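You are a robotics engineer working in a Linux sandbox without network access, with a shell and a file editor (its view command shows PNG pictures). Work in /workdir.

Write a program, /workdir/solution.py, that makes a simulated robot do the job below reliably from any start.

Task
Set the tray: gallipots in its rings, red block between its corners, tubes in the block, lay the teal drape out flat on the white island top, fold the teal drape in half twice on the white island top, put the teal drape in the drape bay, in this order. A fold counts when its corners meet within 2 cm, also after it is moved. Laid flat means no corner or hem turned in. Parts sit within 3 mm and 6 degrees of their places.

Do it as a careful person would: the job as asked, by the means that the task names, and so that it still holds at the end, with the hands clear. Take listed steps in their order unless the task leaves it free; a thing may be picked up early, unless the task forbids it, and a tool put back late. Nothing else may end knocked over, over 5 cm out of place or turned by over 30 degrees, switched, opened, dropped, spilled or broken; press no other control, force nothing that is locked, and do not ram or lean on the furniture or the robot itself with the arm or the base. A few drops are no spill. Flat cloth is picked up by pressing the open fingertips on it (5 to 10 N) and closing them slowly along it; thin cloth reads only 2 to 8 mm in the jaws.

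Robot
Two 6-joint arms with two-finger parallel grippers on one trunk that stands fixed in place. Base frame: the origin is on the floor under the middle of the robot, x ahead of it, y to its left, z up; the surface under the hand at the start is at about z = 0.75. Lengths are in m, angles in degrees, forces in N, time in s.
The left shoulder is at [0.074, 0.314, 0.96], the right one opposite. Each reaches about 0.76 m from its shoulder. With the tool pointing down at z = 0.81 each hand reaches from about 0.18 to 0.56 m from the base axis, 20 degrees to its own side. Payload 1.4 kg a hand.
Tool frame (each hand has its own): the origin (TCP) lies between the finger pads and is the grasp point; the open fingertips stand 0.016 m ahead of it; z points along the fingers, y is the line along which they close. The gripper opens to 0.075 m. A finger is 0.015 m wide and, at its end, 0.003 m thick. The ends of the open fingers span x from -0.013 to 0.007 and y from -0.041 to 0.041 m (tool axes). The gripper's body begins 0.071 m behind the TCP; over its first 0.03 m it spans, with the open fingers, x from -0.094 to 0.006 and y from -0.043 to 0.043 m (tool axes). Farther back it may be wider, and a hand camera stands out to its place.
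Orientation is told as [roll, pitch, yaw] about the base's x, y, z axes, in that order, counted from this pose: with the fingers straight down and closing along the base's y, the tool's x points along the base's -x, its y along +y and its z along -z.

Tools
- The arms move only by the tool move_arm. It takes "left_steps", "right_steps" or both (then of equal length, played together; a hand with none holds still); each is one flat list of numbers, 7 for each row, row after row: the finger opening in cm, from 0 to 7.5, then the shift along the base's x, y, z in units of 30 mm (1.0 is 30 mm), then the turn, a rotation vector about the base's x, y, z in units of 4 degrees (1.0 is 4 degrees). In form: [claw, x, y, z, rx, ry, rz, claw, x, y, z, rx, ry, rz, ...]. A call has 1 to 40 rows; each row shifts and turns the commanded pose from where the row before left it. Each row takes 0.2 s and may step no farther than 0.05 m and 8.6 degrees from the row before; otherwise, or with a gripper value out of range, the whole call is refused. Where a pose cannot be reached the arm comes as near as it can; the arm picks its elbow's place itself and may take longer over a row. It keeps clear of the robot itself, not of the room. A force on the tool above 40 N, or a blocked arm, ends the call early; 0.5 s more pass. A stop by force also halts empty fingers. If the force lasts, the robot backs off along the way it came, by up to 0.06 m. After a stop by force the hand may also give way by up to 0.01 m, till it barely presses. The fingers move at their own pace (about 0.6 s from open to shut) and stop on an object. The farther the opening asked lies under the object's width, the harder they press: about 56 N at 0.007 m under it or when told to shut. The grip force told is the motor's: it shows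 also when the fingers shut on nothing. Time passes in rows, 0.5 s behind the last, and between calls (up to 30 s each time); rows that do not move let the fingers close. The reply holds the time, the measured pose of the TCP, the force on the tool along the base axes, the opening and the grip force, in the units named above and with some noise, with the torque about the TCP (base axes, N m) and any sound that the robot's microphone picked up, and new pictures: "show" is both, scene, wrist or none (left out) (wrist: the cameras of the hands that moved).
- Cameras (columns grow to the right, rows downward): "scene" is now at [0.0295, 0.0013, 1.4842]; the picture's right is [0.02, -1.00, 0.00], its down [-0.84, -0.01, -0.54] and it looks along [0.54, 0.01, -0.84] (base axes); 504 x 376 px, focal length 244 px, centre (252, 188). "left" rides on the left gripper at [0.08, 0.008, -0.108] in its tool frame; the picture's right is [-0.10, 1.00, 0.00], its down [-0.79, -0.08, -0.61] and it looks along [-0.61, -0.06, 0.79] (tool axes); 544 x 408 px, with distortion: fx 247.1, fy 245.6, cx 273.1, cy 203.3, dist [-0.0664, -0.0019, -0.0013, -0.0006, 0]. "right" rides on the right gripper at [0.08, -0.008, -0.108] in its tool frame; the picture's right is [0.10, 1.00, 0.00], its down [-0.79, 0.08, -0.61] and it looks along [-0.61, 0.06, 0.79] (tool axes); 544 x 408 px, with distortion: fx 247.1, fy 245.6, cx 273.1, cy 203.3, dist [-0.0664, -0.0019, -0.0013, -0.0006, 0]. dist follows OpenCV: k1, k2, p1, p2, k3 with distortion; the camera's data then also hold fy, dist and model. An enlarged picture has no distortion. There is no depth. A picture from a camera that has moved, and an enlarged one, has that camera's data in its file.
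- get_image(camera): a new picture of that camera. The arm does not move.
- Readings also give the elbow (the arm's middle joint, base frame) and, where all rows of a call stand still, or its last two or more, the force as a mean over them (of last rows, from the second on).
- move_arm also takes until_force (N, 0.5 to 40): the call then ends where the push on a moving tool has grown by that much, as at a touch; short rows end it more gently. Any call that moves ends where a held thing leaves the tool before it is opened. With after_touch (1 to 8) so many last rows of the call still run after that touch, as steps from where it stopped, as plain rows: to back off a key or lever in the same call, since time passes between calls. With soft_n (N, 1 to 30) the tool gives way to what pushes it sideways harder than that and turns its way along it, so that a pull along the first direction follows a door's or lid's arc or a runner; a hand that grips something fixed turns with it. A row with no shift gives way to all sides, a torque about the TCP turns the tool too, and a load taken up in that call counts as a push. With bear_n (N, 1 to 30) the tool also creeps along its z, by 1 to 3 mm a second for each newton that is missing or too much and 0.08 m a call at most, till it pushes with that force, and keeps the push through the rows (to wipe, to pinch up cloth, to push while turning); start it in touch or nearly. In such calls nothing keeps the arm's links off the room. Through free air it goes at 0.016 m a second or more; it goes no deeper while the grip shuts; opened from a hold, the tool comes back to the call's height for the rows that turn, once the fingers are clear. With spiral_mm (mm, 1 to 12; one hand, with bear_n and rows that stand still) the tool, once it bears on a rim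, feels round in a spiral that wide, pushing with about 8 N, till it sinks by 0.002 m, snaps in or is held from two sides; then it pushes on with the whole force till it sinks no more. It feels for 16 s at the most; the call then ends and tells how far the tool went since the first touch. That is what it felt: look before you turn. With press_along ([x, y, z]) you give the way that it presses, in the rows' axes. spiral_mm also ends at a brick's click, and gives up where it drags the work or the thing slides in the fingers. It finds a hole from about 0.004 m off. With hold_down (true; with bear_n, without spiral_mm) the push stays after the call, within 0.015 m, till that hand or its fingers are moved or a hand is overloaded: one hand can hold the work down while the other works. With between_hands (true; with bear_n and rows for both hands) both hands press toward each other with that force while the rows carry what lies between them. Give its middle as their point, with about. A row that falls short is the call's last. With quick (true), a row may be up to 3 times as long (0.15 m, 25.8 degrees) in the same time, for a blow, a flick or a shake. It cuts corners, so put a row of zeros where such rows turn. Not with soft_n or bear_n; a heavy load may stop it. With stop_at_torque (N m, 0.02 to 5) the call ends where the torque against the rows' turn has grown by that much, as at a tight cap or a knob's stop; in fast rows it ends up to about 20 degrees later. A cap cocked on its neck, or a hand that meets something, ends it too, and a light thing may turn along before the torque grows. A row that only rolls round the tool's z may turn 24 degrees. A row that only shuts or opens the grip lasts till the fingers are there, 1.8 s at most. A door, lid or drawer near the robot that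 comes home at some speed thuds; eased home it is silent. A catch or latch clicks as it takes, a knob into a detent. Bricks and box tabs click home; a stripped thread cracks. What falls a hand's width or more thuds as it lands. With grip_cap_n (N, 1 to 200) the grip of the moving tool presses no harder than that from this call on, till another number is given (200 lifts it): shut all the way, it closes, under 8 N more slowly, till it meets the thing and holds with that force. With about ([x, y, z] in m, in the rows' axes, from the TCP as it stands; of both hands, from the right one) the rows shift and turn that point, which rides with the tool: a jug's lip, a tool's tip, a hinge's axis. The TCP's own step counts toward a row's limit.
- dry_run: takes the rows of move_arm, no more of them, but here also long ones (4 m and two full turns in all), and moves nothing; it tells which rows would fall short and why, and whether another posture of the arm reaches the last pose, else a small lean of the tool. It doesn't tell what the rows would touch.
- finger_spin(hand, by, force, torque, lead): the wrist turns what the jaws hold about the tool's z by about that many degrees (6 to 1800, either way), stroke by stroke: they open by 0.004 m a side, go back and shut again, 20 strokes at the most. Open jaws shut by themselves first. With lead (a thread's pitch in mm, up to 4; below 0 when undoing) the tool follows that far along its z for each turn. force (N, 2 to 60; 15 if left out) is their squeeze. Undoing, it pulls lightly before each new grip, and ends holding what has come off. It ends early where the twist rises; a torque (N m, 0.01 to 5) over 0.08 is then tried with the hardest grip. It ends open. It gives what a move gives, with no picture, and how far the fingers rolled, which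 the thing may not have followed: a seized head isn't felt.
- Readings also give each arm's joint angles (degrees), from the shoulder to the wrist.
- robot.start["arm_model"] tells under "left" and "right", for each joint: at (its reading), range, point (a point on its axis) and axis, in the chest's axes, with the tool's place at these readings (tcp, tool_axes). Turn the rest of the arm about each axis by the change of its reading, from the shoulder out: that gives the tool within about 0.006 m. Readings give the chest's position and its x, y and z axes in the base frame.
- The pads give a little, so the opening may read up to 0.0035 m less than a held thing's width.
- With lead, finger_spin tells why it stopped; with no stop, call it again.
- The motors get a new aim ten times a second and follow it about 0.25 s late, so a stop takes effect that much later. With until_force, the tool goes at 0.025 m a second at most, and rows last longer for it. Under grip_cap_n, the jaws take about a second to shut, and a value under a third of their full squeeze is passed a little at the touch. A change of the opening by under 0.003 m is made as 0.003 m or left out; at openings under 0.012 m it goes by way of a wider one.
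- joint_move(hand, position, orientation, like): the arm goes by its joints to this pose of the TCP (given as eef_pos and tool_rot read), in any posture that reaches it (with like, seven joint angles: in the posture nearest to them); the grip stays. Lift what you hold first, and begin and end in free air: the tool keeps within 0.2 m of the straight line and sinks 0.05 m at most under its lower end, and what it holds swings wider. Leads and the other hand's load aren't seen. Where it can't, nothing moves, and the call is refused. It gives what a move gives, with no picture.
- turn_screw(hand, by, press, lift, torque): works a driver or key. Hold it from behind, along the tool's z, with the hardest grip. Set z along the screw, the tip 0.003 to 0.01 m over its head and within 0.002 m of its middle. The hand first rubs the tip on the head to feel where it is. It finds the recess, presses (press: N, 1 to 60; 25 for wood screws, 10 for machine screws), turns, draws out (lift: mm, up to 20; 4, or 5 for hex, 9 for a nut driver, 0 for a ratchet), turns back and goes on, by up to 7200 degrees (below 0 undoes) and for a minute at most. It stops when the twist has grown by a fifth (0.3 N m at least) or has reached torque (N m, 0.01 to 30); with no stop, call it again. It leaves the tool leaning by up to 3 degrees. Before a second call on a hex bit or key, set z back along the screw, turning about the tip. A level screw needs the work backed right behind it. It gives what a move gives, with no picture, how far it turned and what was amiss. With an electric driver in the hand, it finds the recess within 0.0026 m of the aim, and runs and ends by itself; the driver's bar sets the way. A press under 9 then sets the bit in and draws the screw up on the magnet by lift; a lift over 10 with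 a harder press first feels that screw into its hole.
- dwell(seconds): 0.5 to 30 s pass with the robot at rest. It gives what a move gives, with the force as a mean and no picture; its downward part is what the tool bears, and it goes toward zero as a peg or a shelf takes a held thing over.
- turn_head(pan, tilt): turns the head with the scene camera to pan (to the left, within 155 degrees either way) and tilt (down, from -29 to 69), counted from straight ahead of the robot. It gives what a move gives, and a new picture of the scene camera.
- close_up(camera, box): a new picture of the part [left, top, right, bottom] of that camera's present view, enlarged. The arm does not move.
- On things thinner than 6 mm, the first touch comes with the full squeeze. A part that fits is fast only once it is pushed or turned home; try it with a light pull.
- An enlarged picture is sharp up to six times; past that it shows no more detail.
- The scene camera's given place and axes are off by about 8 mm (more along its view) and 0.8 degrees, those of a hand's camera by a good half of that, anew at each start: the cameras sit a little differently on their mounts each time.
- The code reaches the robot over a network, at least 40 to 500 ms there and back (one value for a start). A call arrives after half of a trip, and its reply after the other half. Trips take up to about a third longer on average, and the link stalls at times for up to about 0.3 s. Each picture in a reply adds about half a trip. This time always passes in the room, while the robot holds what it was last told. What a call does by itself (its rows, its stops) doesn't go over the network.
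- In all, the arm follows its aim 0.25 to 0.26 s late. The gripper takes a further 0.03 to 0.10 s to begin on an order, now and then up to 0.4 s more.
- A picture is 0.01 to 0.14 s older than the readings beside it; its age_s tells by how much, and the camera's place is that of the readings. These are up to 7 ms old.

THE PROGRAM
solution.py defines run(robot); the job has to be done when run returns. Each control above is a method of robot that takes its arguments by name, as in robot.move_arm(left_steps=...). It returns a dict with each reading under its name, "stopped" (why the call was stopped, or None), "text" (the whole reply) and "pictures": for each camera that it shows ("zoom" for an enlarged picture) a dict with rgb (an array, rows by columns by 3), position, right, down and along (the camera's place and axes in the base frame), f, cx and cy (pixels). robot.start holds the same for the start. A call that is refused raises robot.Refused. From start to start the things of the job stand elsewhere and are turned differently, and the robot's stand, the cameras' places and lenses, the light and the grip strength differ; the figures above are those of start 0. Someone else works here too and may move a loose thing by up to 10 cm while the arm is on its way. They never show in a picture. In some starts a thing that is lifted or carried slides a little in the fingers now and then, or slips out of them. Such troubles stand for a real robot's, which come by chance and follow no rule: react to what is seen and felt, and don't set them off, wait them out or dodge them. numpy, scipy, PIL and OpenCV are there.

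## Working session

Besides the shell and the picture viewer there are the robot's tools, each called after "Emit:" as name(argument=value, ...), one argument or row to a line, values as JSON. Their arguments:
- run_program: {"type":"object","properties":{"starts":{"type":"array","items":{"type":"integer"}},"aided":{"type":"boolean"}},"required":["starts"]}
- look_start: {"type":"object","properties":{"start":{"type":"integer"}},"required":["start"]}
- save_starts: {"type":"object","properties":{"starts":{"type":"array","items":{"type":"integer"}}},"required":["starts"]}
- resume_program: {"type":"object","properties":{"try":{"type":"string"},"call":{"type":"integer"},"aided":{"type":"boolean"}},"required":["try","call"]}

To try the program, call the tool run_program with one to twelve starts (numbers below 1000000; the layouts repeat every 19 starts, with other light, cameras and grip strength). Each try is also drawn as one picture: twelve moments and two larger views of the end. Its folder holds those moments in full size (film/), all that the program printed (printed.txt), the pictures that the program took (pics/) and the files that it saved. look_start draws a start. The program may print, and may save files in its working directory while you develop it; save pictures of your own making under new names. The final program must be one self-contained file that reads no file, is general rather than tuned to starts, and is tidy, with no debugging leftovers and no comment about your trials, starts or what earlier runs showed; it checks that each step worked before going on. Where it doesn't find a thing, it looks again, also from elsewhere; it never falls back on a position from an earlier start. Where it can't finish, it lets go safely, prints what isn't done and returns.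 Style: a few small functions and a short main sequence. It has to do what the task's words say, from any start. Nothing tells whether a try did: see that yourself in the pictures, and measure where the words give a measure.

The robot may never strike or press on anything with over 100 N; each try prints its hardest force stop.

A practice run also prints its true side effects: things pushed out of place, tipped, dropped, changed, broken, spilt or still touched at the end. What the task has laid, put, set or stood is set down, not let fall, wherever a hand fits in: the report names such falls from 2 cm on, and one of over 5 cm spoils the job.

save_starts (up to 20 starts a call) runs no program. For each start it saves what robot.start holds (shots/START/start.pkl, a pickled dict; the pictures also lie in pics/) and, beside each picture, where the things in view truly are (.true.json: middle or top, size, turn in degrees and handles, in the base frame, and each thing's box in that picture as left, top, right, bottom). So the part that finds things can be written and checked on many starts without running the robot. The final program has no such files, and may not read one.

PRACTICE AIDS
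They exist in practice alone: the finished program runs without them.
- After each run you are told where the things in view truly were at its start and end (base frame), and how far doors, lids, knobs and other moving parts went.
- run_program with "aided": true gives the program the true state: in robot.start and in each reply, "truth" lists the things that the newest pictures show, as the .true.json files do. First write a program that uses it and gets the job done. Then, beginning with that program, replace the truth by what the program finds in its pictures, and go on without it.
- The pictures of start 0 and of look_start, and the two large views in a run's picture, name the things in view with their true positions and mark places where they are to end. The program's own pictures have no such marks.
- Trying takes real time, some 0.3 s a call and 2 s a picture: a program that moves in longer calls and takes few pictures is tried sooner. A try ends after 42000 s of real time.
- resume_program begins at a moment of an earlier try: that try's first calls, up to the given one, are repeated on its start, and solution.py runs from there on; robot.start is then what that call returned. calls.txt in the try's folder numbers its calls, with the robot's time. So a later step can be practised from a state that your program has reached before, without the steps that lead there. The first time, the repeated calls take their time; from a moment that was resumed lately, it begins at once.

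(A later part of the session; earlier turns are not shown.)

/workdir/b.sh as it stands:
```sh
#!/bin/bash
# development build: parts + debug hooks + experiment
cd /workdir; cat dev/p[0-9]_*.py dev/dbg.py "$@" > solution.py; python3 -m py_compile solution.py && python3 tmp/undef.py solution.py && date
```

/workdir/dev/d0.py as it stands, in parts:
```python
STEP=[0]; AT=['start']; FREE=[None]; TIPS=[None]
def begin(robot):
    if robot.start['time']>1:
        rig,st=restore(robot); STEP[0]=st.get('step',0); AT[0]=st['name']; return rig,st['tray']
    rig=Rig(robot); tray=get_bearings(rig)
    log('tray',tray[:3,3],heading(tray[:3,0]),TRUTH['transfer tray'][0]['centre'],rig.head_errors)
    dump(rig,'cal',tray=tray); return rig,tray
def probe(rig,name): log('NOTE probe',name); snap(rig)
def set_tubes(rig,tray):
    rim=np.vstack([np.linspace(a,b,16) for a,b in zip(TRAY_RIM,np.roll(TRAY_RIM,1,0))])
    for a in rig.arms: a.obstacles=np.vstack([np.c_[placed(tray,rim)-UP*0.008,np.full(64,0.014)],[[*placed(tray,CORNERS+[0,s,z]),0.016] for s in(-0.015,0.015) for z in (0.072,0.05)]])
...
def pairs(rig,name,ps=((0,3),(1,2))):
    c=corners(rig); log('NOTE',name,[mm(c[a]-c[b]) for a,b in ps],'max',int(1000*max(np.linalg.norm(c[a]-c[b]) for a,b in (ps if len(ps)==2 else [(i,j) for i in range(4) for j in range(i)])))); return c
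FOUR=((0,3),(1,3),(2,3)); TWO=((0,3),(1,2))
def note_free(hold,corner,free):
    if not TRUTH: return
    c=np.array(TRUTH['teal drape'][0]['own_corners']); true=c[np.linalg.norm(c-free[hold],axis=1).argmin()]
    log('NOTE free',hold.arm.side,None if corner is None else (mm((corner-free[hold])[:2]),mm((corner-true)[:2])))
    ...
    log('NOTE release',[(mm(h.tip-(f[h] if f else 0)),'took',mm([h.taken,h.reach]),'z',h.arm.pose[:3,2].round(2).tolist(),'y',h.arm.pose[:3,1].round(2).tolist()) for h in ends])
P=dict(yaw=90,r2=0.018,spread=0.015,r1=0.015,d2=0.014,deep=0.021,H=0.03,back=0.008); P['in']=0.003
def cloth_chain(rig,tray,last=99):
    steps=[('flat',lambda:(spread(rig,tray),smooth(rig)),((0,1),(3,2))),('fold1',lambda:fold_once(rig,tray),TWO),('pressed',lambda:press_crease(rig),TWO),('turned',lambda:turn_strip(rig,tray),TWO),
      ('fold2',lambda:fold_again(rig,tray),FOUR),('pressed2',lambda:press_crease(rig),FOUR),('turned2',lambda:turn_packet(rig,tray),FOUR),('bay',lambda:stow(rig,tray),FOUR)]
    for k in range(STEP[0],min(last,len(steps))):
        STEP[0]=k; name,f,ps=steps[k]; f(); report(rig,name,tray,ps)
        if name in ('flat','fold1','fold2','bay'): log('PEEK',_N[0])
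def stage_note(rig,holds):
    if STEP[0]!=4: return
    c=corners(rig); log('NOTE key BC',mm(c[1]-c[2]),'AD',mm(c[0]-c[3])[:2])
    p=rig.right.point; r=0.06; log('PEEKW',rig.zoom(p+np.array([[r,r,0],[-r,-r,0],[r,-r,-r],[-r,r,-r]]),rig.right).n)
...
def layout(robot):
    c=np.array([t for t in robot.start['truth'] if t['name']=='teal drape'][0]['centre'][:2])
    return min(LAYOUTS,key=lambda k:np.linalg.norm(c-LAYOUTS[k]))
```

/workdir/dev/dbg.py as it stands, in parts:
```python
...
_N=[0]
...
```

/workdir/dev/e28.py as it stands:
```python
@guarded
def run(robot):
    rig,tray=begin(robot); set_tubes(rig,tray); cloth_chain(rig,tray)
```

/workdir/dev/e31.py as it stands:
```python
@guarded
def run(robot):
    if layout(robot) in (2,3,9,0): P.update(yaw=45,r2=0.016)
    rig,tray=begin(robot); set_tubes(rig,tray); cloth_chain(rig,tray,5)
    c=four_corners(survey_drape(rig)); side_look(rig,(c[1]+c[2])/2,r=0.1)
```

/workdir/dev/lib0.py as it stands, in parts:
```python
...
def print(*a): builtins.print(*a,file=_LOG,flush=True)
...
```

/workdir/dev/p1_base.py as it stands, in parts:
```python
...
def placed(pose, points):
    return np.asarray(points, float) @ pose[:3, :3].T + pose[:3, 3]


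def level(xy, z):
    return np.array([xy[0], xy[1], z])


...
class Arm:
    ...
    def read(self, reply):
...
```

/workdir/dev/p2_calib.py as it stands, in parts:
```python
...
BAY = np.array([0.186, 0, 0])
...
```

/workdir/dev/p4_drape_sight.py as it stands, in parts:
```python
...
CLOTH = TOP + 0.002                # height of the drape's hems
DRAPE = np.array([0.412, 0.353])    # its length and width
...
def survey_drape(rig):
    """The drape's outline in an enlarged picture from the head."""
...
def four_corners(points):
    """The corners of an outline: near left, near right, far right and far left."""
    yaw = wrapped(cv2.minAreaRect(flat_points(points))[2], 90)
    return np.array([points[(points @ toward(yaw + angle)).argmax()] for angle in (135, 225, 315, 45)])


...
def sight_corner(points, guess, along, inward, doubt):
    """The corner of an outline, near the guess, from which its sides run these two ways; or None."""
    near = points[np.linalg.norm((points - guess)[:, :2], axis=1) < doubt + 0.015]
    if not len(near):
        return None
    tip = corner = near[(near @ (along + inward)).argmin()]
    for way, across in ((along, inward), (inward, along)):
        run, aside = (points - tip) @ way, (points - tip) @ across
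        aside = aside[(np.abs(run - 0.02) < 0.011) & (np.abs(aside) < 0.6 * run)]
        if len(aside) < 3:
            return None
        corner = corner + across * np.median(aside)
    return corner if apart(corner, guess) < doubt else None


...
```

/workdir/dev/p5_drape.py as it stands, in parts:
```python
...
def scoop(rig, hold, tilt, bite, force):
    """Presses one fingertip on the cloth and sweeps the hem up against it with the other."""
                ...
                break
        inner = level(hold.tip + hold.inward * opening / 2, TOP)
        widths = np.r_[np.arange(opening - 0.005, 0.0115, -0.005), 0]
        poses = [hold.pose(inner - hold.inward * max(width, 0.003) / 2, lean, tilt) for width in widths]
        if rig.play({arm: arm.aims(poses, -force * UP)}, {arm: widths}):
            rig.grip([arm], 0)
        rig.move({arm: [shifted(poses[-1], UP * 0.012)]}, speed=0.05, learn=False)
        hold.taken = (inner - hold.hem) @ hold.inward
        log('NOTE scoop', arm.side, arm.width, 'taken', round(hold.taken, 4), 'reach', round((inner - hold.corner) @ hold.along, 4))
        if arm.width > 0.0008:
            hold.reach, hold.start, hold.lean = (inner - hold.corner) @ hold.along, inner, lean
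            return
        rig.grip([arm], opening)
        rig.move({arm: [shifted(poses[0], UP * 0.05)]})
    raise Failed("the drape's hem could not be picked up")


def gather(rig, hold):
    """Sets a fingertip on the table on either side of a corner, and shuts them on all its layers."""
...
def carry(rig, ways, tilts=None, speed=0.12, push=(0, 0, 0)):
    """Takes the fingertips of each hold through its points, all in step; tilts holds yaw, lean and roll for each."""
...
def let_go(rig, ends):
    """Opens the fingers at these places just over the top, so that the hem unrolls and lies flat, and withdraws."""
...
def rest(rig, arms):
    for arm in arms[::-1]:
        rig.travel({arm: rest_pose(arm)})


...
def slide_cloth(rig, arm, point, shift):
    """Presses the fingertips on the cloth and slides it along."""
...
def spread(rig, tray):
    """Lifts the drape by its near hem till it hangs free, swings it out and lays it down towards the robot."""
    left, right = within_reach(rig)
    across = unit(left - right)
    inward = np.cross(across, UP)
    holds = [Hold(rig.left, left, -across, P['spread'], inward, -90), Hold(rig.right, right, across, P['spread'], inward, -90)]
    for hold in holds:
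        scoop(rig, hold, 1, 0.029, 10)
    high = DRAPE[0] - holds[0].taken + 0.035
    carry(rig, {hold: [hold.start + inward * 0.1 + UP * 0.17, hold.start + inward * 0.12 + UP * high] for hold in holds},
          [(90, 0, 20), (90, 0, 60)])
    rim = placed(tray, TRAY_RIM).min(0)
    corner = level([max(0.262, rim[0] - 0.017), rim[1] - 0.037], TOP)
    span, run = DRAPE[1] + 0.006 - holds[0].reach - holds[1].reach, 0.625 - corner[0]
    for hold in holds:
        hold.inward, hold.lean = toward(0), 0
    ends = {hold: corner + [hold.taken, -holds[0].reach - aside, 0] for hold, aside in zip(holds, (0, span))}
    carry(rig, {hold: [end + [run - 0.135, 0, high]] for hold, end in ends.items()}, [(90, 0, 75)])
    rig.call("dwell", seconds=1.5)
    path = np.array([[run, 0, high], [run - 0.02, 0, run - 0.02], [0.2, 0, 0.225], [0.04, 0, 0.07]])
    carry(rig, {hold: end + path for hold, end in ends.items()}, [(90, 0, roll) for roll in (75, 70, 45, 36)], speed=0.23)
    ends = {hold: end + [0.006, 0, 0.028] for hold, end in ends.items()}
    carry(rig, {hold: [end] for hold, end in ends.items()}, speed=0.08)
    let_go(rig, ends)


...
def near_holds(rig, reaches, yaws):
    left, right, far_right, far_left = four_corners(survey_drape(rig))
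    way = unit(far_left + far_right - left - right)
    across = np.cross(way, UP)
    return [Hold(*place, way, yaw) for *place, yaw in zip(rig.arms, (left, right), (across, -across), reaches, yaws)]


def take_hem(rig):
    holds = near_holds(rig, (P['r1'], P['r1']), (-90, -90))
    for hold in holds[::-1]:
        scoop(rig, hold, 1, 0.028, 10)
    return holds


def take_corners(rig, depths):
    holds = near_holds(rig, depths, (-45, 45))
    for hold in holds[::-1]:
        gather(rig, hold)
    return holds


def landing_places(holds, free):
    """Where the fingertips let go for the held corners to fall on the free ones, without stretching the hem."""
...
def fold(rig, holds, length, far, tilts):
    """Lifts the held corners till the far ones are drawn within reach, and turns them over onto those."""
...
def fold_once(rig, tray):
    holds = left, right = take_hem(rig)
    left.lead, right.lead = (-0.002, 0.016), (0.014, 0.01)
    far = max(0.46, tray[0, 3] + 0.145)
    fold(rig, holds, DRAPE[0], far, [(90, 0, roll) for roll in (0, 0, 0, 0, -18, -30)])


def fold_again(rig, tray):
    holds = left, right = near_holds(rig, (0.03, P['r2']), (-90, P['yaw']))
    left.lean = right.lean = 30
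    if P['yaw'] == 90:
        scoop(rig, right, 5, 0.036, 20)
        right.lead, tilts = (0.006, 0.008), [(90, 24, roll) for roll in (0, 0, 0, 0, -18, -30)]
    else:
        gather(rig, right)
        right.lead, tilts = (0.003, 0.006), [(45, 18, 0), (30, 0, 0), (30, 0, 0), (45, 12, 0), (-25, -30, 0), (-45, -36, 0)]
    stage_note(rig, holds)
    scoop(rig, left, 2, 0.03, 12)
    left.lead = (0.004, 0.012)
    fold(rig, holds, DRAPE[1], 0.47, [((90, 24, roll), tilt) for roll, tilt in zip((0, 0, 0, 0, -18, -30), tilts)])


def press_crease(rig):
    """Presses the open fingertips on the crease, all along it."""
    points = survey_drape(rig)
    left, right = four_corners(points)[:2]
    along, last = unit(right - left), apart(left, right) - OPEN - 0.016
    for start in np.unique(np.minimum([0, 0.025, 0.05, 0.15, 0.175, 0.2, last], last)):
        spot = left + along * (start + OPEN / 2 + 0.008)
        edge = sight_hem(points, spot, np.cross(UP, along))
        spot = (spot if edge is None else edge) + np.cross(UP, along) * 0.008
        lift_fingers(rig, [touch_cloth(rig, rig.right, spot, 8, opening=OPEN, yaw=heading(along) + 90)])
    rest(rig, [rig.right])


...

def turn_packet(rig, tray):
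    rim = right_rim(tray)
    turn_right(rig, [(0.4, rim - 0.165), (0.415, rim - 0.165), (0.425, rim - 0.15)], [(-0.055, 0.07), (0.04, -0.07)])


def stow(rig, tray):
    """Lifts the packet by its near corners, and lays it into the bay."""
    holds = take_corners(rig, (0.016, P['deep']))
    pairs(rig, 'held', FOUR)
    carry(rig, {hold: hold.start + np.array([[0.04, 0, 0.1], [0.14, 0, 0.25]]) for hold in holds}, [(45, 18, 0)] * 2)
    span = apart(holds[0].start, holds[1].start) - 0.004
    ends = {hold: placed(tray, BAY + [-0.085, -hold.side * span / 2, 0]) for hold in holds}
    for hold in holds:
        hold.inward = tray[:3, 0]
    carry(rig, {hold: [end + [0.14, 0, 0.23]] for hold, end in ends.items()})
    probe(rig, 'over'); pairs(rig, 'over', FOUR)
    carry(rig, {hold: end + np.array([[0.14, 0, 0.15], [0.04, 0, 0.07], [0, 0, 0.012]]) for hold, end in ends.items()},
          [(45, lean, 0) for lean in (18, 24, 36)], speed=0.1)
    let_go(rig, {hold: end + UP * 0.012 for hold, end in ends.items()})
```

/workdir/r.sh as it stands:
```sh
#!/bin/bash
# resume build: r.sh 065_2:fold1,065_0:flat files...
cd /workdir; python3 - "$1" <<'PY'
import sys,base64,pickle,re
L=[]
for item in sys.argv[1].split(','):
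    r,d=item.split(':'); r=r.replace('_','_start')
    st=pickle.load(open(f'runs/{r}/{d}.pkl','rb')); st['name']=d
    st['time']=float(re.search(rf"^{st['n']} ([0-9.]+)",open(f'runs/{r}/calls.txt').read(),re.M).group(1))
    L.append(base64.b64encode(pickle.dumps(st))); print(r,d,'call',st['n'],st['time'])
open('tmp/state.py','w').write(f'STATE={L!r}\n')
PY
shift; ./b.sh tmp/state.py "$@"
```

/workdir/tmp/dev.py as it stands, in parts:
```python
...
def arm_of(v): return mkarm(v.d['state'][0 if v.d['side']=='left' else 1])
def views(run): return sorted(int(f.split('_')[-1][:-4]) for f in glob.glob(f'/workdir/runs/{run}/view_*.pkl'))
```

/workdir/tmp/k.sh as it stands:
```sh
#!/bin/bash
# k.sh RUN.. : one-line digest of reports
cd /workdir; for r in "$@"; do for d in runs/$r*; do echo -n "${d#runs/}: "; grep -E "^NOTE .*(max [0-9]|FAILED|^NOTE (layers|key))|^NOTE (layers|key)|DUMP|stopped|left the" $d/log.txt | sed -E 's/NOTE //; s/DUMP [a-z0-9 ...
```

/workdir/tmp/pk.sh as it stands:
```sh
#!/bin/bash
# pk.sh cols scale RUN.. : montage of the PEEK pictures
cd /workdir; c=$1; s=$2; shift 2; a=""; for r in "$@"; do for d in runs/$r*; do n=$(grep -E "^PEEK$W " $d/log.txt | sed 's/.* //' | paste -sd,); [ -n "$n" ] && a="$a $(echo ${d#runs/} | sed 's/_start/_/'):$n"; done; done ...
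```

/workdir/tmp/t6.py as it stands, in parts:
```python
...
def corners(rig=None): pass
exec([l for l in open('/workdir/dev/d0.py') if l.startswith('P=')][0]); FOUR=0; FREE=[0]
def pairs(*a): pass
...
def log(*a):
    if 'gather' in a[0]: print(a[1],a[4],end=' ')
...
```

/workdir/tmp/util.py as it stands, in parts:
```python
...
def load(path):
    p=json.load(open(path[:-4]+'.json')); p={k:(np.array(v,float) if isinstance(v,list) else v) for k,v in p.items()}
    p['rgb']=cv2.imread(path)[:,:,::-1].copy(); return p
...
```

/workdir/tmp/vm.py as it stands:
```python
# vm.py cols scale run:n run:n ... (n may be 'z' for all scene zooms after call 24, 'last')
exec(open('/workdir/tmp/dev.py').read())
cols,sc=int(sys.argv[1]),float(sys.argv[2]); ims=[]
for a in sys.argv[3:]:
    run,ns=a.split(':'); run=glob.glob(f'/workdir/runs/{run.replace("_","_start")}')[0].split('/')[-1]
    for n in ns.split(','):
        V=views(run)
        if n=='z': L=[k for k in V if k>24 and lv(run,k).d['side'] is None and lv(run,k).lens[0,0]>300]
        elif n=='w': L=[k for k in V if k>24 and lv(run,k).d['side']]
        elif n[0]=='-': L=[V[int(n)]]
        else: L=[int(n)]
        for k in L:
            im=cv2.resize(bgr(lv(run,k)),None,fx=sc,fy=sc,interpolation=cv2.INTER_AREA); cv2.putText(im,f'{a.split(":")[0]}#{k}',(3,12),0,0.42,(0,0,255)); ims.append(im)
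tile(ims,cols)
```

View /workdir/tmp/m.png

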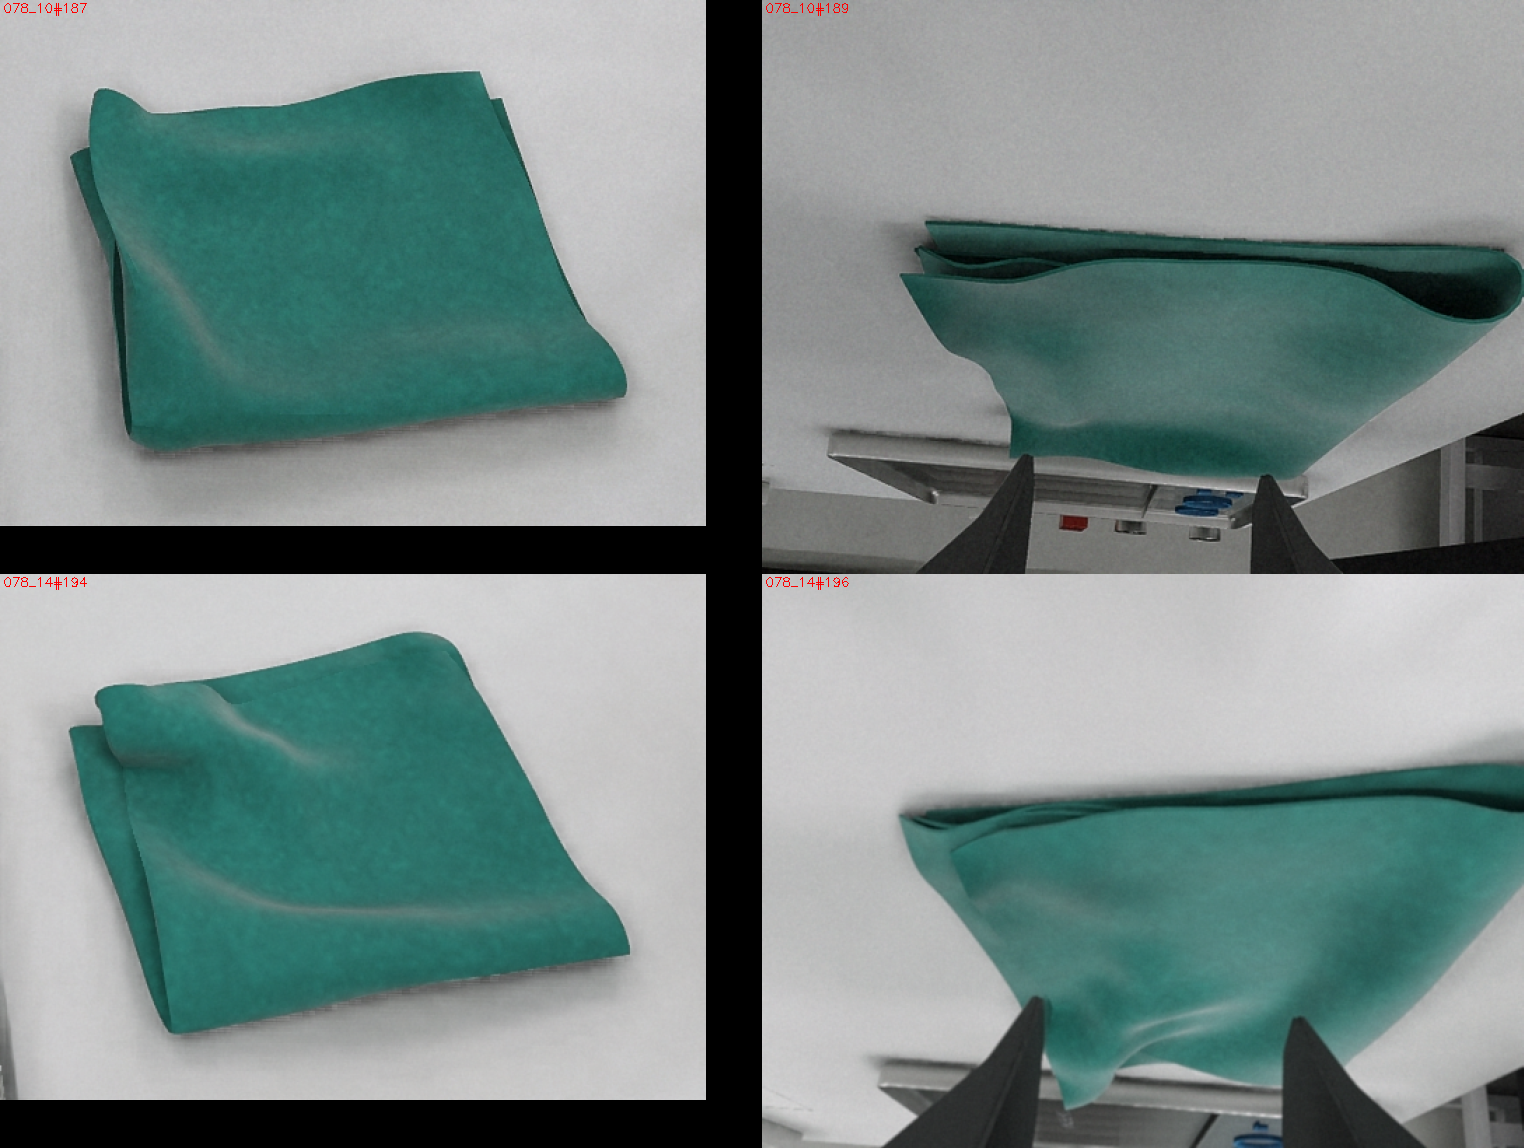

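```bash
cd /workdir && cp dev/p5_drape.py tmp/p5_078.py && python3 - <<'E'
import re
s=open('dev/p5_drape.py').read()
i=s.index('def turn_packet')
s=s[:i]+'''def stow(rig, tray):
    """Slides the packet beside the bay, and draws it over the rim by the corner where its creases meet."""
    corners = four_corners(survey_drape(rig))
    slide_cloth(rig, rig.right, corners.mean(0), level(placed(tray, BAY + [-0.01, -0.2, 0]), CLOTH) - corners[0])
    rest(rig, [rig.right])
    hold = near_holds(rig, (0.018, 0), (-45, 45))[0]
    pairs(None, 'slid', FOUR); log('PEEK', _N[0])
    gather(rig, hold)
    probe(rig, 'held'); pairs(None, 'held', FOUR); log('PEEK', _N[0])
    path = placed(tray, BAY + [[0.03, -0.185, 0.04], [0.06, -0.12, 0.05], [0.02, 0.02, 0.04], [-0.02, 0.125, 0.04],
                               [-0.07, 0.085, 0.025], [-0.07, 0.085, 0.012]])
    carry(rig, {hold: path[:3]}, [(yaw, 24, 0) for yaw in (55, 72, 72)], 0.08)
    probe(rig, 'half'); pairs(None, 'half', FOUR); log('PEEK', _N[0])
    carry(rig, {hold: path[3:]}, [(yaw, 24, 0) for yaw in (68, 45, 45)], 0.08)
    let_go(rig, {hold: path[-1]})
'''
s=s.replace('''def take_corners(rig, depths):
    holds = near_holds(rig, depths, (-45, 45))
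    for hold in holds[::-1]:
        gather(rig, hold)
    return holds


''','')
open('dev/p5_drape.py','w').write(s)
d=open('dev/d0.py').read()
d=d.replace("('turned2',lambda:turn_packet(rig,tray),FOUR),","")
open('dev/d0.py','w').write(d)
E
cat tmp/t6.py | head -60; ./r.sh 078_10:fold2,078_14:fold2 dev/d0.py dev/e28.py
```

```text
exec(open('/workdir/tmp/fake.py').read())
Fake.call=lambda s,*a,**k: None
Fake.zoom=lambda s,*a,**k: V()
def corners(rig=None): pass
exec([l for l in open('/workdir/dev/d0.py') if l.startswith('P=')][0]); FOUR=0; FREE=[0]
def pairs(*a): pass
def note_release(rig,ends): print('release',[h.arm.pose[:3,2].round(2) for h in ends],end='')
def note_free(*a): pass
def stage_note(*a): pass
import os; P.update(eval(os.environ.get("PP","{}")))
_sc=sight_corner
def sight_corner(p,g,a,i,d): return g if sys._getframe(1).f_code.co_name in('fold','free_corners') else _sc(p,g,a,i,d)
def attempt(name,f,*a):
    t=time.time()
    try: f(*a); print('  ',name,'ok %.1fs'%(time.time()-t))
    except Failed as e:
        import traceback; print('  ',name,'FAILED',e,[fr.name for fr in traceback.extract_tb(e.__traceback__)][1:])
def log(*a):
    if 'gather' in a[0]: print(a[1],a[4],end=' ')
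for run,xy in (('036_start14',(.428,.08)),('036_start5',(.478,.13)),('036_start17',(.428,.23)),('036_start5',(.478,.23))):
    print('\n',run,xy); y0=xy[1]-.13
    nr=max(.24,xy[0]-.203)
    for name,f,c in (('spread',spread,rect(.3,y0-.09,.21,.353)),('fold1',fold_once,rect(max(.262,xy[0]-.202),y0-.037,.41,.353)),('press',lambda r,t:press_crease(r),rect(nr,y0-.037,.2,.353)),('turn',turn_strip,rect(nr,y0-.037,.205,.353)),('fold2',fold_again,rect(.313,y0-.063,.353,.205)),
        ('press2',lambda r,t:press_crease(r),rect(nr,y0-.063,.17,.205)),('turn2',turn_packet,rect(nr,y0-.063,.175,.205)),('stow',stow,rect(.315,y0-.062,.205,.177))):
        if sys.argv[1:] and name not in sys.argv[1:]: continue
        rig,tray=fake(run,xy); CL[0]=c; attempt(name,f,rig,tray)
078_start10 fold2 call 185 329.9
078_start14 fold2 call 192 398.0
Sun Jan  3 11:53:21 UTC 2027
```

```bash
cd /workdir && sed -i "s/('turn2',turn_packet,rect(nr,y0-.063,.175,.205)),('stow',stow,rect(.315,y0-.062,.205,.177))/('stow',stow,rect(xy[0]+.045,y0-.07,.177,.205))/" tmp/t6.py && sed -i 's/^def pairs(\*a): pass/def pairs(*a): pass\n_N=[0]/' tmp/t6.py && python3 tmp/t6.py stow
```

```text
 036_start14 (0.428, 0.08)
l 36 release [array([ 0.29, -0.29, -0.91])]   stow ok 1.2s

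 036_start5 (0.478, 0.13)
l 36 release [array([ 0.29, -0.29, -0.91])]   stow ok 1.5s

 036_start17 (0.428, 0.23)
l 36 release [array([ 0.29, -0.29, -0.91])]   stow ok 0.8s

 036_start5 (0.478, 0.23)
l 36 release [array([ 0.29, -0.29, -0.91])]   stow ok 1.3s
```

Emit:
resume_program(
  try="078_start10",
  call=185,
  aided=true,
)

```text
start 10: the program ran to its end; ended at 433 s after 55 calls; force stops 0; side effects: none; picture: runs/079_start10/film.png
truly, at the start (base frame, m): steel gallipot middle [0.323, 0.312, 0.765], turned 144.0 degrees; steel gallipot middle [0.421, 0.3, 0.765], turned -82.0 degrees; red tube block middle [0.497, 0.337, 0.764], turned -100.0 degrees; flushing tube middle [0.571, 0.342, 0.794], turned -99.0 degrees; flushing tube middle [0.615, 0.335, 0.794], turned -99.0 degrees; teal drape middle [0.485, -0.261, 0.756], its own corners [[0.338, -0.164, 0.751], [0.444, -0.501, 0.751], [0.605, -0.347, 0.751], [0.507, -0.026, 0.751]], 47% lying open; white island top top [0.525, -0.215, 0.75], turned -90.0 degrees; drape bay top [0.536, 0.13, 0.754], turned -90.0 degrees; transfer tray middle [0.478, 0.13, 0.76], turned -90.0 degrees; island labels drawer middle [0.41, 0.065, 0.617], slid to 0.0 (shut 0.0, open 0.361); white tube stand middle [0.593, 0.339, 0.763], turned -99.0 degrees
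truly, at the end (base frame, m): steel gallipot middle [0.323, 0.312, 0.765], turned 144.0 degrees; steel gallipot middle [0.421, 0.3, 0.765], turned -82.0 degrees; red tube block middle [0.497, 0.337, 0.764], turned -100.0 degrees; flushing tube middle [0.571, 0.342, 0.794], turned -99.0 degrees; flushing tube middle [0.615, 0.335, 0.794], turned -99.0 degrees; teal drape middle [0.536, 0.152, 0.765], its own corners [[0.599, 0.046, 0.756], [0.593, 0.045, 0.757], [0.586, 0.039, 0.764], [0.586, 0.035, 0.756]], 22% lying open; white island top top [0.525, -0.215, 0.75], turned -90.0 degrees; drape bay top [0.536, 0.13, 0.754], turned -90.0 degrees; island denuding drawer middle [0.41, -0.545, 0.617], slid to 0.0 (shut 0.0, open 0.361)
truly, parts that move: island labels drawer slides from 0 (shut) to 361 (open) mm: 0 at the start, 0 to 0 on the way, 0 at the end; island denuding drawer slides from 0 (shut) to 361 (open) mm: 0 at the start, 0 to 0 on the way, 0 at the end; island tissue drawer slides from 0 (shut) to 361 (open) mm: 0 at the start, 0 to 0 on the way, 0 at the end; island blocks drawer slides from 0 (shut) to 361 (open) mm: 0 at the start, 0 to 0 on the way, 0 at the end; island fourth cable flap turns from 0 (shut) to 95 (open) degrees: -0 at the start, -0 to -0 on the way, -0 at the end; island third cable flap turns from 0 (shut) to 95 (open) degrees: -0 at the start, -0 to -0 on the way, -0 at the end
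```

```bash
cd /workdir; tmp/k.sh 079; tmp/pk.sh 2 1.0 079
```

```text
079_start10: pressed2 [[8 14 0] [6 11 1] [2 5 9]] max 16;@209;slid [[9 13 0] [6 10 1] [1 5 9]] max 15;key gather l 0.0034 lean 42 [19. 11.];held [[11 12 0] [8 10 1] [2 5 8]] max 16;half [[15 6 0] [9 7 1] [2 4 2]] max 16;bay [[13 11 0] [7 10 1] [0 4 8]] max 17;@240;
```

View /workdir/tmp/m.png

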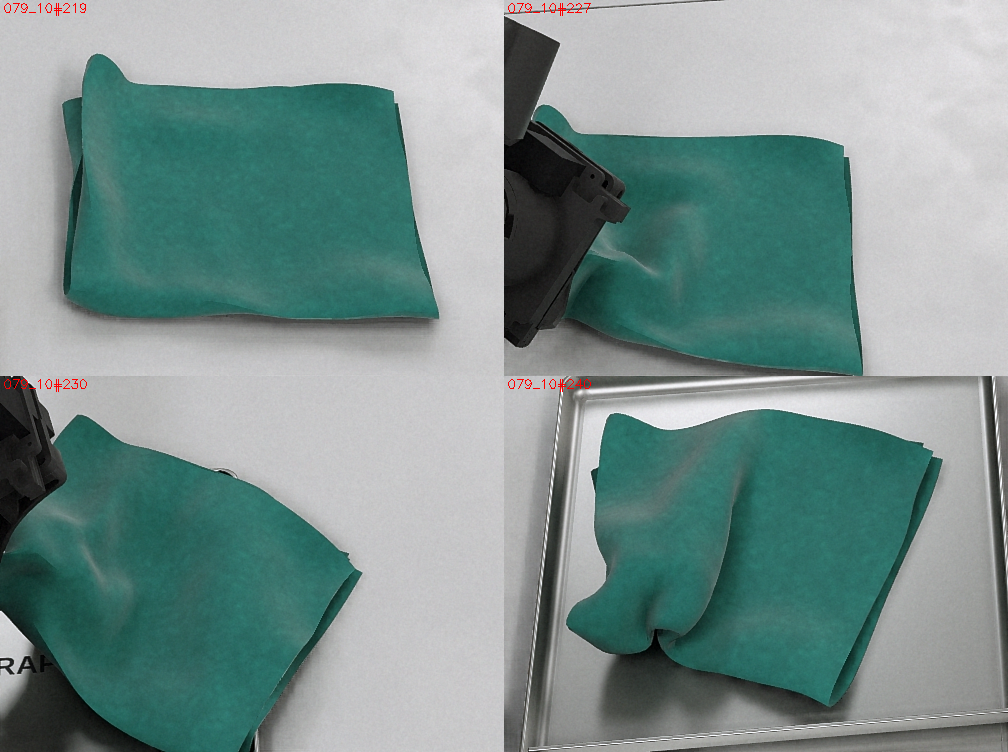

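```bash
cd /workdir; grep -E "^PEEK" runs/078_start11/log.txt | tr '\n' ' '; python3 tmp/vm.py 3 0.9 078_11:$(grep -E "^PEEKW" runs/078_start11/log.txt | sed 's/.* //' | head -2| paste -sd,),-2 078_10:$(grep -E "^PEEKW" runs/078_start10/log.txt | sed 's/.* //' | head -2| paste -sd,) 078_14:$(grep -E "^PEEKW" runs/078_start14/log.txt | sed 's/.* //' | head -1| paste -sd,)
```

```text
PEEK 64 PEEK 97 PEEKW 160 PEEKW 169 PEEKW 174 PEEKW 179 PEEKW 184 PEEK 193 PEEK 197 
```

View /workdir/tmp/m.png

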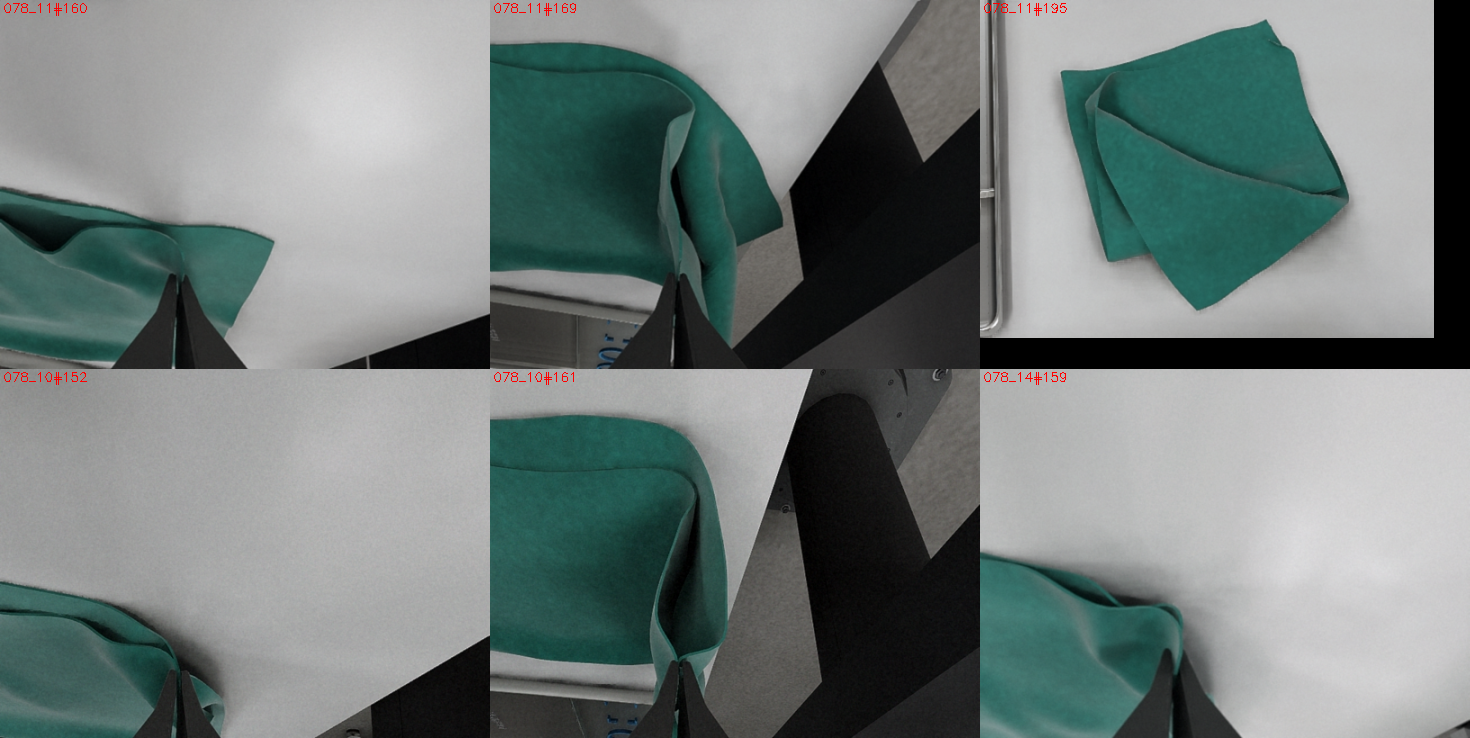

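```bash
cd /workdir; cat tmp/dev.py | head -30; cat > tmp/jaw.py <<'E'
# jaw.py RUN.. : where the true corner sits in the closed jaws, per grip
import sys,glob,pickle,re,numpy as np
for r in sys.argv[1:]:
  for d in sorted(glob.glob(f'/workdir/runs/{r}*')):
    out=[]; n=0; ev=[]
    for l in open(d+'/log.txt'):
        if l[0]=='#': n=int(l[1:].split()[0])
        if l.startswith('NOTE scoop'): w=l.split(); ev.append((n,w[2],float(w[3]),float(w[5]),float(w[7])))
        if re.match('NOTE (flat|fold1|fold2|fold3) ',l): ev.append((n,re.sub(', ',' ',l[5:].split(' max')[0])))
    V=sorted(int(f[-7:-4]) for f in glob.glob(d+'/view_*.pkl'))
    for e in ev:
        if len(e)==2: out.append(e[1]+'\n    '); continue
        n,side,w,t,re_=e; k=int(side=='right'); s=f'{side[0]} w{w*1000:.1f} t{t*1000:.0f} r{re_*1000:.0f}'
        for v in [v for v in V if v>n][:1]:
            x=pickle.load(open(f'{d}/view_{v:03d}.pkl','rb'))
            if x['state'][k]['width']<0.008 and 'teal drape' in x['truth']:
                T=np.linalg.inv(x['arms'][k]); c=np.array(x['truth']['teal drape'][0]['own_corners'])@T[:3,:3].T+T[:3,3]-[0,0,0.016]
                s+=' up%d'%(-1000*c[np.linalg.norm(c,axis=1).argmin()][2])
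        out.append(s)
    print(d.split('/')[-1][4:],' | '.join(out).rstrip())
E
python3 tmp/jaw.py 077 078
```

```text
import sys,glob,pickle,numpy as np,cv2
np.set_printoptions(precision=4,suppress=True,linewidth=200)
src=''.join(open(f).read() for f in sorted(glob.glob('/workdir/dev/p[0-9]_*.py')))
exec(compile(src,'sol','exec'),globals())
def lv(run,n,true=True):
    d=pickle.load(open(f'/workdir/runs/{run}/view_{n:03d}.pkl','rb'))
    v=View(d['picture'],lambda c:d['pose'],d.get('cast',np.ones(3))); v.d=d
    return v
def bgr(v): return np.clip(v.rgb[...,::-1],0,255).astype(np.uint8).copy()
def tile(ims,cols,out='/workdir/tmp/m.png'):
    h=max(i.shape[0] for i in ims); w=max(i.shape[1] for i in ims); rows=-(-len(ims)//cols)
    M=np.zeros((rows*h,cols*w,3),np.uint8)
    for k,im in enumerate(ims):
        if im.ndim==2: im=np.dstack([im]*3)
        r,c=divmod(k,cols); M[r*h:r*h+im.shape[0],c*w:c*w+im.shape[1]]=im
    cv2.imwrite(out,M)
def dots(im,px,col=(0,0,255),sc=1,r=0):
    for p in np.reshape(px,(-1,2)):
        q=(p+0.5)*sc-0.5
        if r: cv2.circle(im,(int(round(q[0])),int(round(q[1]))),r,col,1)
        elif 0<=round(q[1])<im.shape[0] and 0<=round(q[0])<im.shape[1]: im[int(round(q[1])),int(round(q[0]))]=col
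    return im

def mkarm(d):
    d=dict(obstacles=np.zeros((0,4)))|d
    a=Arm.__new__(Arm); a.__dict__.update(d); return a
def arm_of(v): return mkarm(v.d['state'][0 if v.d['side']=='left' else 1])
def views(run): return sorted(int(f.split('_')[-1][:-4]) for f in glob.glob(f'/workdir/runs/{run}/view_*.pkl'))
start0 l w2.3 t27 r18 up13 | r w2.0 t26 r14 up-2 | flat [[5 349 5] [27 246 -2]]
     | r w1.6 t25 r15 up14 | l w2.0 t26 r14 up14 | fold1 [[5 -14 10] [10 -51 14]]
     | fold2 [[-13 -7 2] [27 31 33] [47 26 0]]
start10 l w3.1 t28 r18 up9 | r w2.6 t27 r16 up-6 | flat [[-9 352 -1] [-11 356 0]]
     | r w2.1 t25 r14 up4 | l w1.8 t28 r10 up0 | fold1 [[9 -7 8] [3 -2 8]]
     | fold2 [[-6 -14 2] [13 5 29] [13 -7 7]]
start11 l w2.6 t27 r17 up15 | r w2.4 t26 r18 up1 | flat [[-8 339 10] [-12 357 1]]
     | r w1.9 t25 r17 up2 | l w2.2 t26 r15 up12 | fold1 [[9 -5 4] [-5 11 13]]
     | fold2 [[-3 -15 3] [-114 -8 3] [-146 -10 14]]
start14 l w2.9 t26 r16 up5 | r w2.6 t27 r17 up10 | flat [[0 355 0] [-1 357 0]]
     | r w2.2 t26 r15 up8 | l w2.2 t27 r10 up13 | fold1 [[2 -12 7] [3 -3 4]]
     | fold2 [[-12 -21 0] [-19 -8 33] [-30 -15 34]]
start2 l w2.7 t29 r16 up13 | r w2.0 t25 r16 up11 | flat [[22 352 6] [22 356 0]]
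     | r w2.1 t26 r16 up10 | l w2.0 t27 r12 up16 | fold1 [[8 -13 0] [2 -3 5]]
     | fold2 [[-10 -15 0] [38 -3 5] [-6 -10 17]]
start3 l w2.7 t27 r15 up10 | r w2.5 t26 r14 up-5 | flat [[9 345 6] [5 356 0]]
     | r w2.1 t25 r13 up4 | l w2.3 t26 r16 up16 | fold1 [[11 -6 0] [11 -4 3]]
     | fold2 [[-6 -22 0] [-146 -20 6] [-179 -24 17]]
start0 l w2.7 t27 r18 up3 | r w2.0 t27 r14 up1 | flat [[-4 353 0] [5 356 0]]
     | r w2.0 t27 r16 up4 | l w2.0 t29 r14 up5 | fold1 [[-26 0 26] [-4 16 13]]
     | l w2.7 t29 r31 up-45 | fold2 [[5 7 3] [21 6 24] [9 6 35]]
start10 l w2.6 t28 r18 up13 | r w1.8 t26 r16 up-12 | flat [[6 338 0] [7 357 1]]
     | r w1.8 t27 r12 up1 | l w1.8 t23 r9 up8 | fold1 [[-10 4 0] [-13 27 13]]
     | r w2.1 t33 r15 up11 | l w3.1 t28 r27 up-38 | fold2 [[8 14 0] [5 11 1] [10 11 10]]
start11 l w2.8 t31 r19 up0 | r w0.0 t27 r13 | r w2.2 t32 r15 up7 | flat [[0 354 -1] [2 357 1]]
     | r w2.2 t27 r13 up5 | l w1.9 t26 r16 up1 | fold1 [[-1 -1 4] [-4 10 12]]
     | r w1.8 t32 r15 up6 | l w1.8 t27 r29 up-49 | fold2 [[6 4 2] [-30 1 13] [-257 102 0]]
start14 l w2.6 t28 r13 up0 | r w2.6 t26 r17 up0 | flat [[-4 345 0] [-2 356 0]]
     | r w1.9 t26 r16 up0 | l w1.6 t26 r10 up-11 | fold1 [[-5 6 10] [0 27 13]]
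     | r w2.2 t32 r18 up9 | l w3.5 t31 r26 up-55 | fold2 [[5 2 1] [9 2 0] [-7 5 10]]
start2 l w2.3 t27 r14 up13 | r w2.7 t27 r16 up13 | flat [[14 353 8] [15 356 0]]
     | r w2.0 t27 r15 up9 | l w2.1 t27 r13 up13 | fold1 [[-4 1 4] [9 7 6]]
     | l w4.0 t29 r27 up-41 | fold2 [[4 -3 1] [38 3 2] [11 3 24]]
start3 l w2.3 t28 r14 up-8 | r w2.7 t28 r15 up-3 | flat [[3 352 -3] [-1 357 0]]
     | r w2.1 t27 r15 up4 | l w1.9 t24 r15 up2 | fold1 [[2 8 2] [12 11 3]]
```

```bash
cd /workdir && python3 - <<'E'
import numpy as np
# tractrix check
for L in (0.12,0.15):
    g=np.array([0.008,-0.218]); h=np.radians(130.5); a=g-L*np.array([np.cos(h),np.sin(h)])
    for w in [(0.035,-0.19),(0.07,-0.125),(0.045,-0.03),(-0.01,0.045),(-0.073,0.092)]:
        for p in np.linspace(g,w,50): d=p-a; a=p-L*d/np.linalg.norm(d)
        g=np.array(w); d=(g-a)/L; print(L,w,round(np.degrees(np.arctan2(d[1],d[0]))-130.5),(g-d*0.245).round(3))
s=open('dev/p5_drape.py').read()
a=s.index('    path = placed(tray, BAY + [[0.03, -0.185'); b=s.index('    let_go(rig, {hold: path[-1]})')
s=s[:a]+'''    path = placed(tray, BAY + [[0.035, -0.19, 0.04], [0.07, -0.125, 0.05], [0.045, -0.03, 0.04], [-0.01, 0.045, 0.03],
                               [-0.075, 0.094, 0.014]])
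    carry(rig, {hold: path}, [(yaw, 24, 0) for yaw in (58, 78, 74, 65, 54)], 0.08)
'''+s[b:]
a=s.index('def fold_again'); b=s.index('def press_crease')
s=s[:a]+'''def fold_again(rig, tray):
    holds = left, right = near_holds(rig, (0.03, P['r2']), (-90, 90))
    left.lean = right.lean = 30
    scoop(rig, right, 0, P['bite'], 10)
    stage_note(rig, holds)
    scoop(rig, left, 2, 0.03, 12)
    left.lead, right.lead = (0.004, 0.012), (0.006, 0.006)
    fold(rig, holds, DRAPE[1], 0.47, [(90, 24, roll) for roll in (0, 0, 0, 0, -18, -30)])


'''+s[b:]
s=s.replace("scoop(rig, hold, 1, 0.029, 10)","scoop(rig, hold, 1, P['bite'], 10)").replace("scoop(rig, hold, 1, 0.028, 10)","scoop(rig, hold, 1, P['bite'], 10)")
s=s.replace("(-0.002, 0.016), (0.014, 0.01)","(0, 0.012), (0.008, 0.009)")
open('dev/p5_drape.py','w').write(s)
s=open('dev/p4_drape_sight.py').read()
s=s.replace("(np.abs(aside) < 0.6 * run)]","(np.abs(aside + 0.4 * run) < run)]")
open('dev/p4_drape_sight.py','w').write(s)
d=open('dev/d0.py').read()
d=d.replace("P=dict(yaw=90,","P=dict(bite=0.028,").replace("    if STEP[0]!=4: return\n","    if STEP[0]!=4 or rig.left.opening==0: return\n")
open('dev/d0.py','w').write(d)
open('dev/e32.py','w').write('''@guarded
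def run(robot):
    v=layout(robot)%3; r,b=[(0.045,0.028),(0.03,0.028),(0.015,0.035)][v]; P.update(spread=r,r1=r,r2=r,bite=b); log('NOTE key V',r,b)
    rig,tray=begin(robot); set_tubes(rig,tray); cloth_chain(rig,tray,5)
''')
E
PP="dict(spread=0.045,r1=0.045,r2=0.045)" python3 tmp/t6.py spread fold1 fold2 stow | sed 's/release\[[^]]*\]), array([^]]*\])\]//'; ./b.sh dev/d0.py dev/e32.py
```

```text
0.12 (0.035, -0.19) -18 [ 0.129 -0.416]
0.12 (0.07, -0.125) -40 [ 0.073 -0.37 ]
0.12 (0.045, -0.03) -32 [ 0.081 -0.272]
0.12 (-0.01, 0.045) -17 [ 0.086 -0.18 ]
0.12 (-0.073, 0.092) -3 [ 0.076 -0.103]
0.15 (0.035, -0.19) -14 [ 0.143 -0.41 ]
0.15 (0.07, -0.125) -34 [ 0.098 -0.368]
0.15 (0.045, -0.03) -30 [ 0.09  -0.271]
0.15 (-0.01, 0.045) -18 [ 0.082 -0.182]
0.15 (-0.073, 0.092) -6 [ 0.066 -0.11 ]

 036_start14 (0.428, 0.08)
   left J3 37 carry<spread<attempt
release [array([ 0.31, -0.  , -0.95]), array([ 0.41,  0.  , -0.91])]   spread ok 5.5s
release [array([ 0.3 , -0.21, -0.93]), array([-0.31, -0.  , -0.95])]   fold1 ok 4.7s
release [array([ 0.19, -0.41, -0.89]), array([-0.28,  0.41, -0.87])]   fold2 ok 2.1s
l 36 release [array([ 0.24, -0.33, -0.91])]   stow ok 1.8s

 036_start5 (0.478, 0.13)
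release [array([ 0.5 ,  0.  , -0.87]), array([ 0.59, -0.  , -0.81])]   spread ok 2.4s
release [array([ 0.31, -0.1 , -0.95]), array([-0.31, -0.  , -0.95])]   fold1 ok 2.8s
release [array([-0.  , -0.41, -0.91]), array([-0.37,  0.41, -0.83])]   fold2 ok 1.5s
l 36 release [array([ 0.24, -0.33, -0.91])]   stow ok 1.7s

 036_start17 (0.428, 0.23)
release [array([ 0.31, -0.  , -0.95]), array([ 0.41, -0.  , -0.91])]   spread ok 1.3s
release [array([-0.1 , -0.  , -0.99]), array([-0.41,  0.  , -0.91])]   fold1 ok 1.7s
release [array([-0.28, -0.41, -0.87]), array([-0.37,  0.41, -0.83])]   fold2 ok 1.5s
l 36 release [array([ 0.24, -0.33, -0.91])]   stow ok 1.2s

 036_start5 (0.478, 0.23)
release [array([ 0.5 ,  0.  , -0.87]), array([ 0.41, -0.  , -0.91])]   spread ok 1.0s
release [array([ 0.1 ,  0.  , -0.99]), array([-0.31,  0.  , -0.95])]   fold1 ok 1.8s
release [array([-0.28, -0.41, -0.87]), array([-0.37,  0.41, -0.83])]   fold2 ok 1.2s
l 36 release [array([ 0.24, -0.33, -0.91])]   stow ok 1.4s
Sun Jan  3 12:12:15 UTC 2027
```

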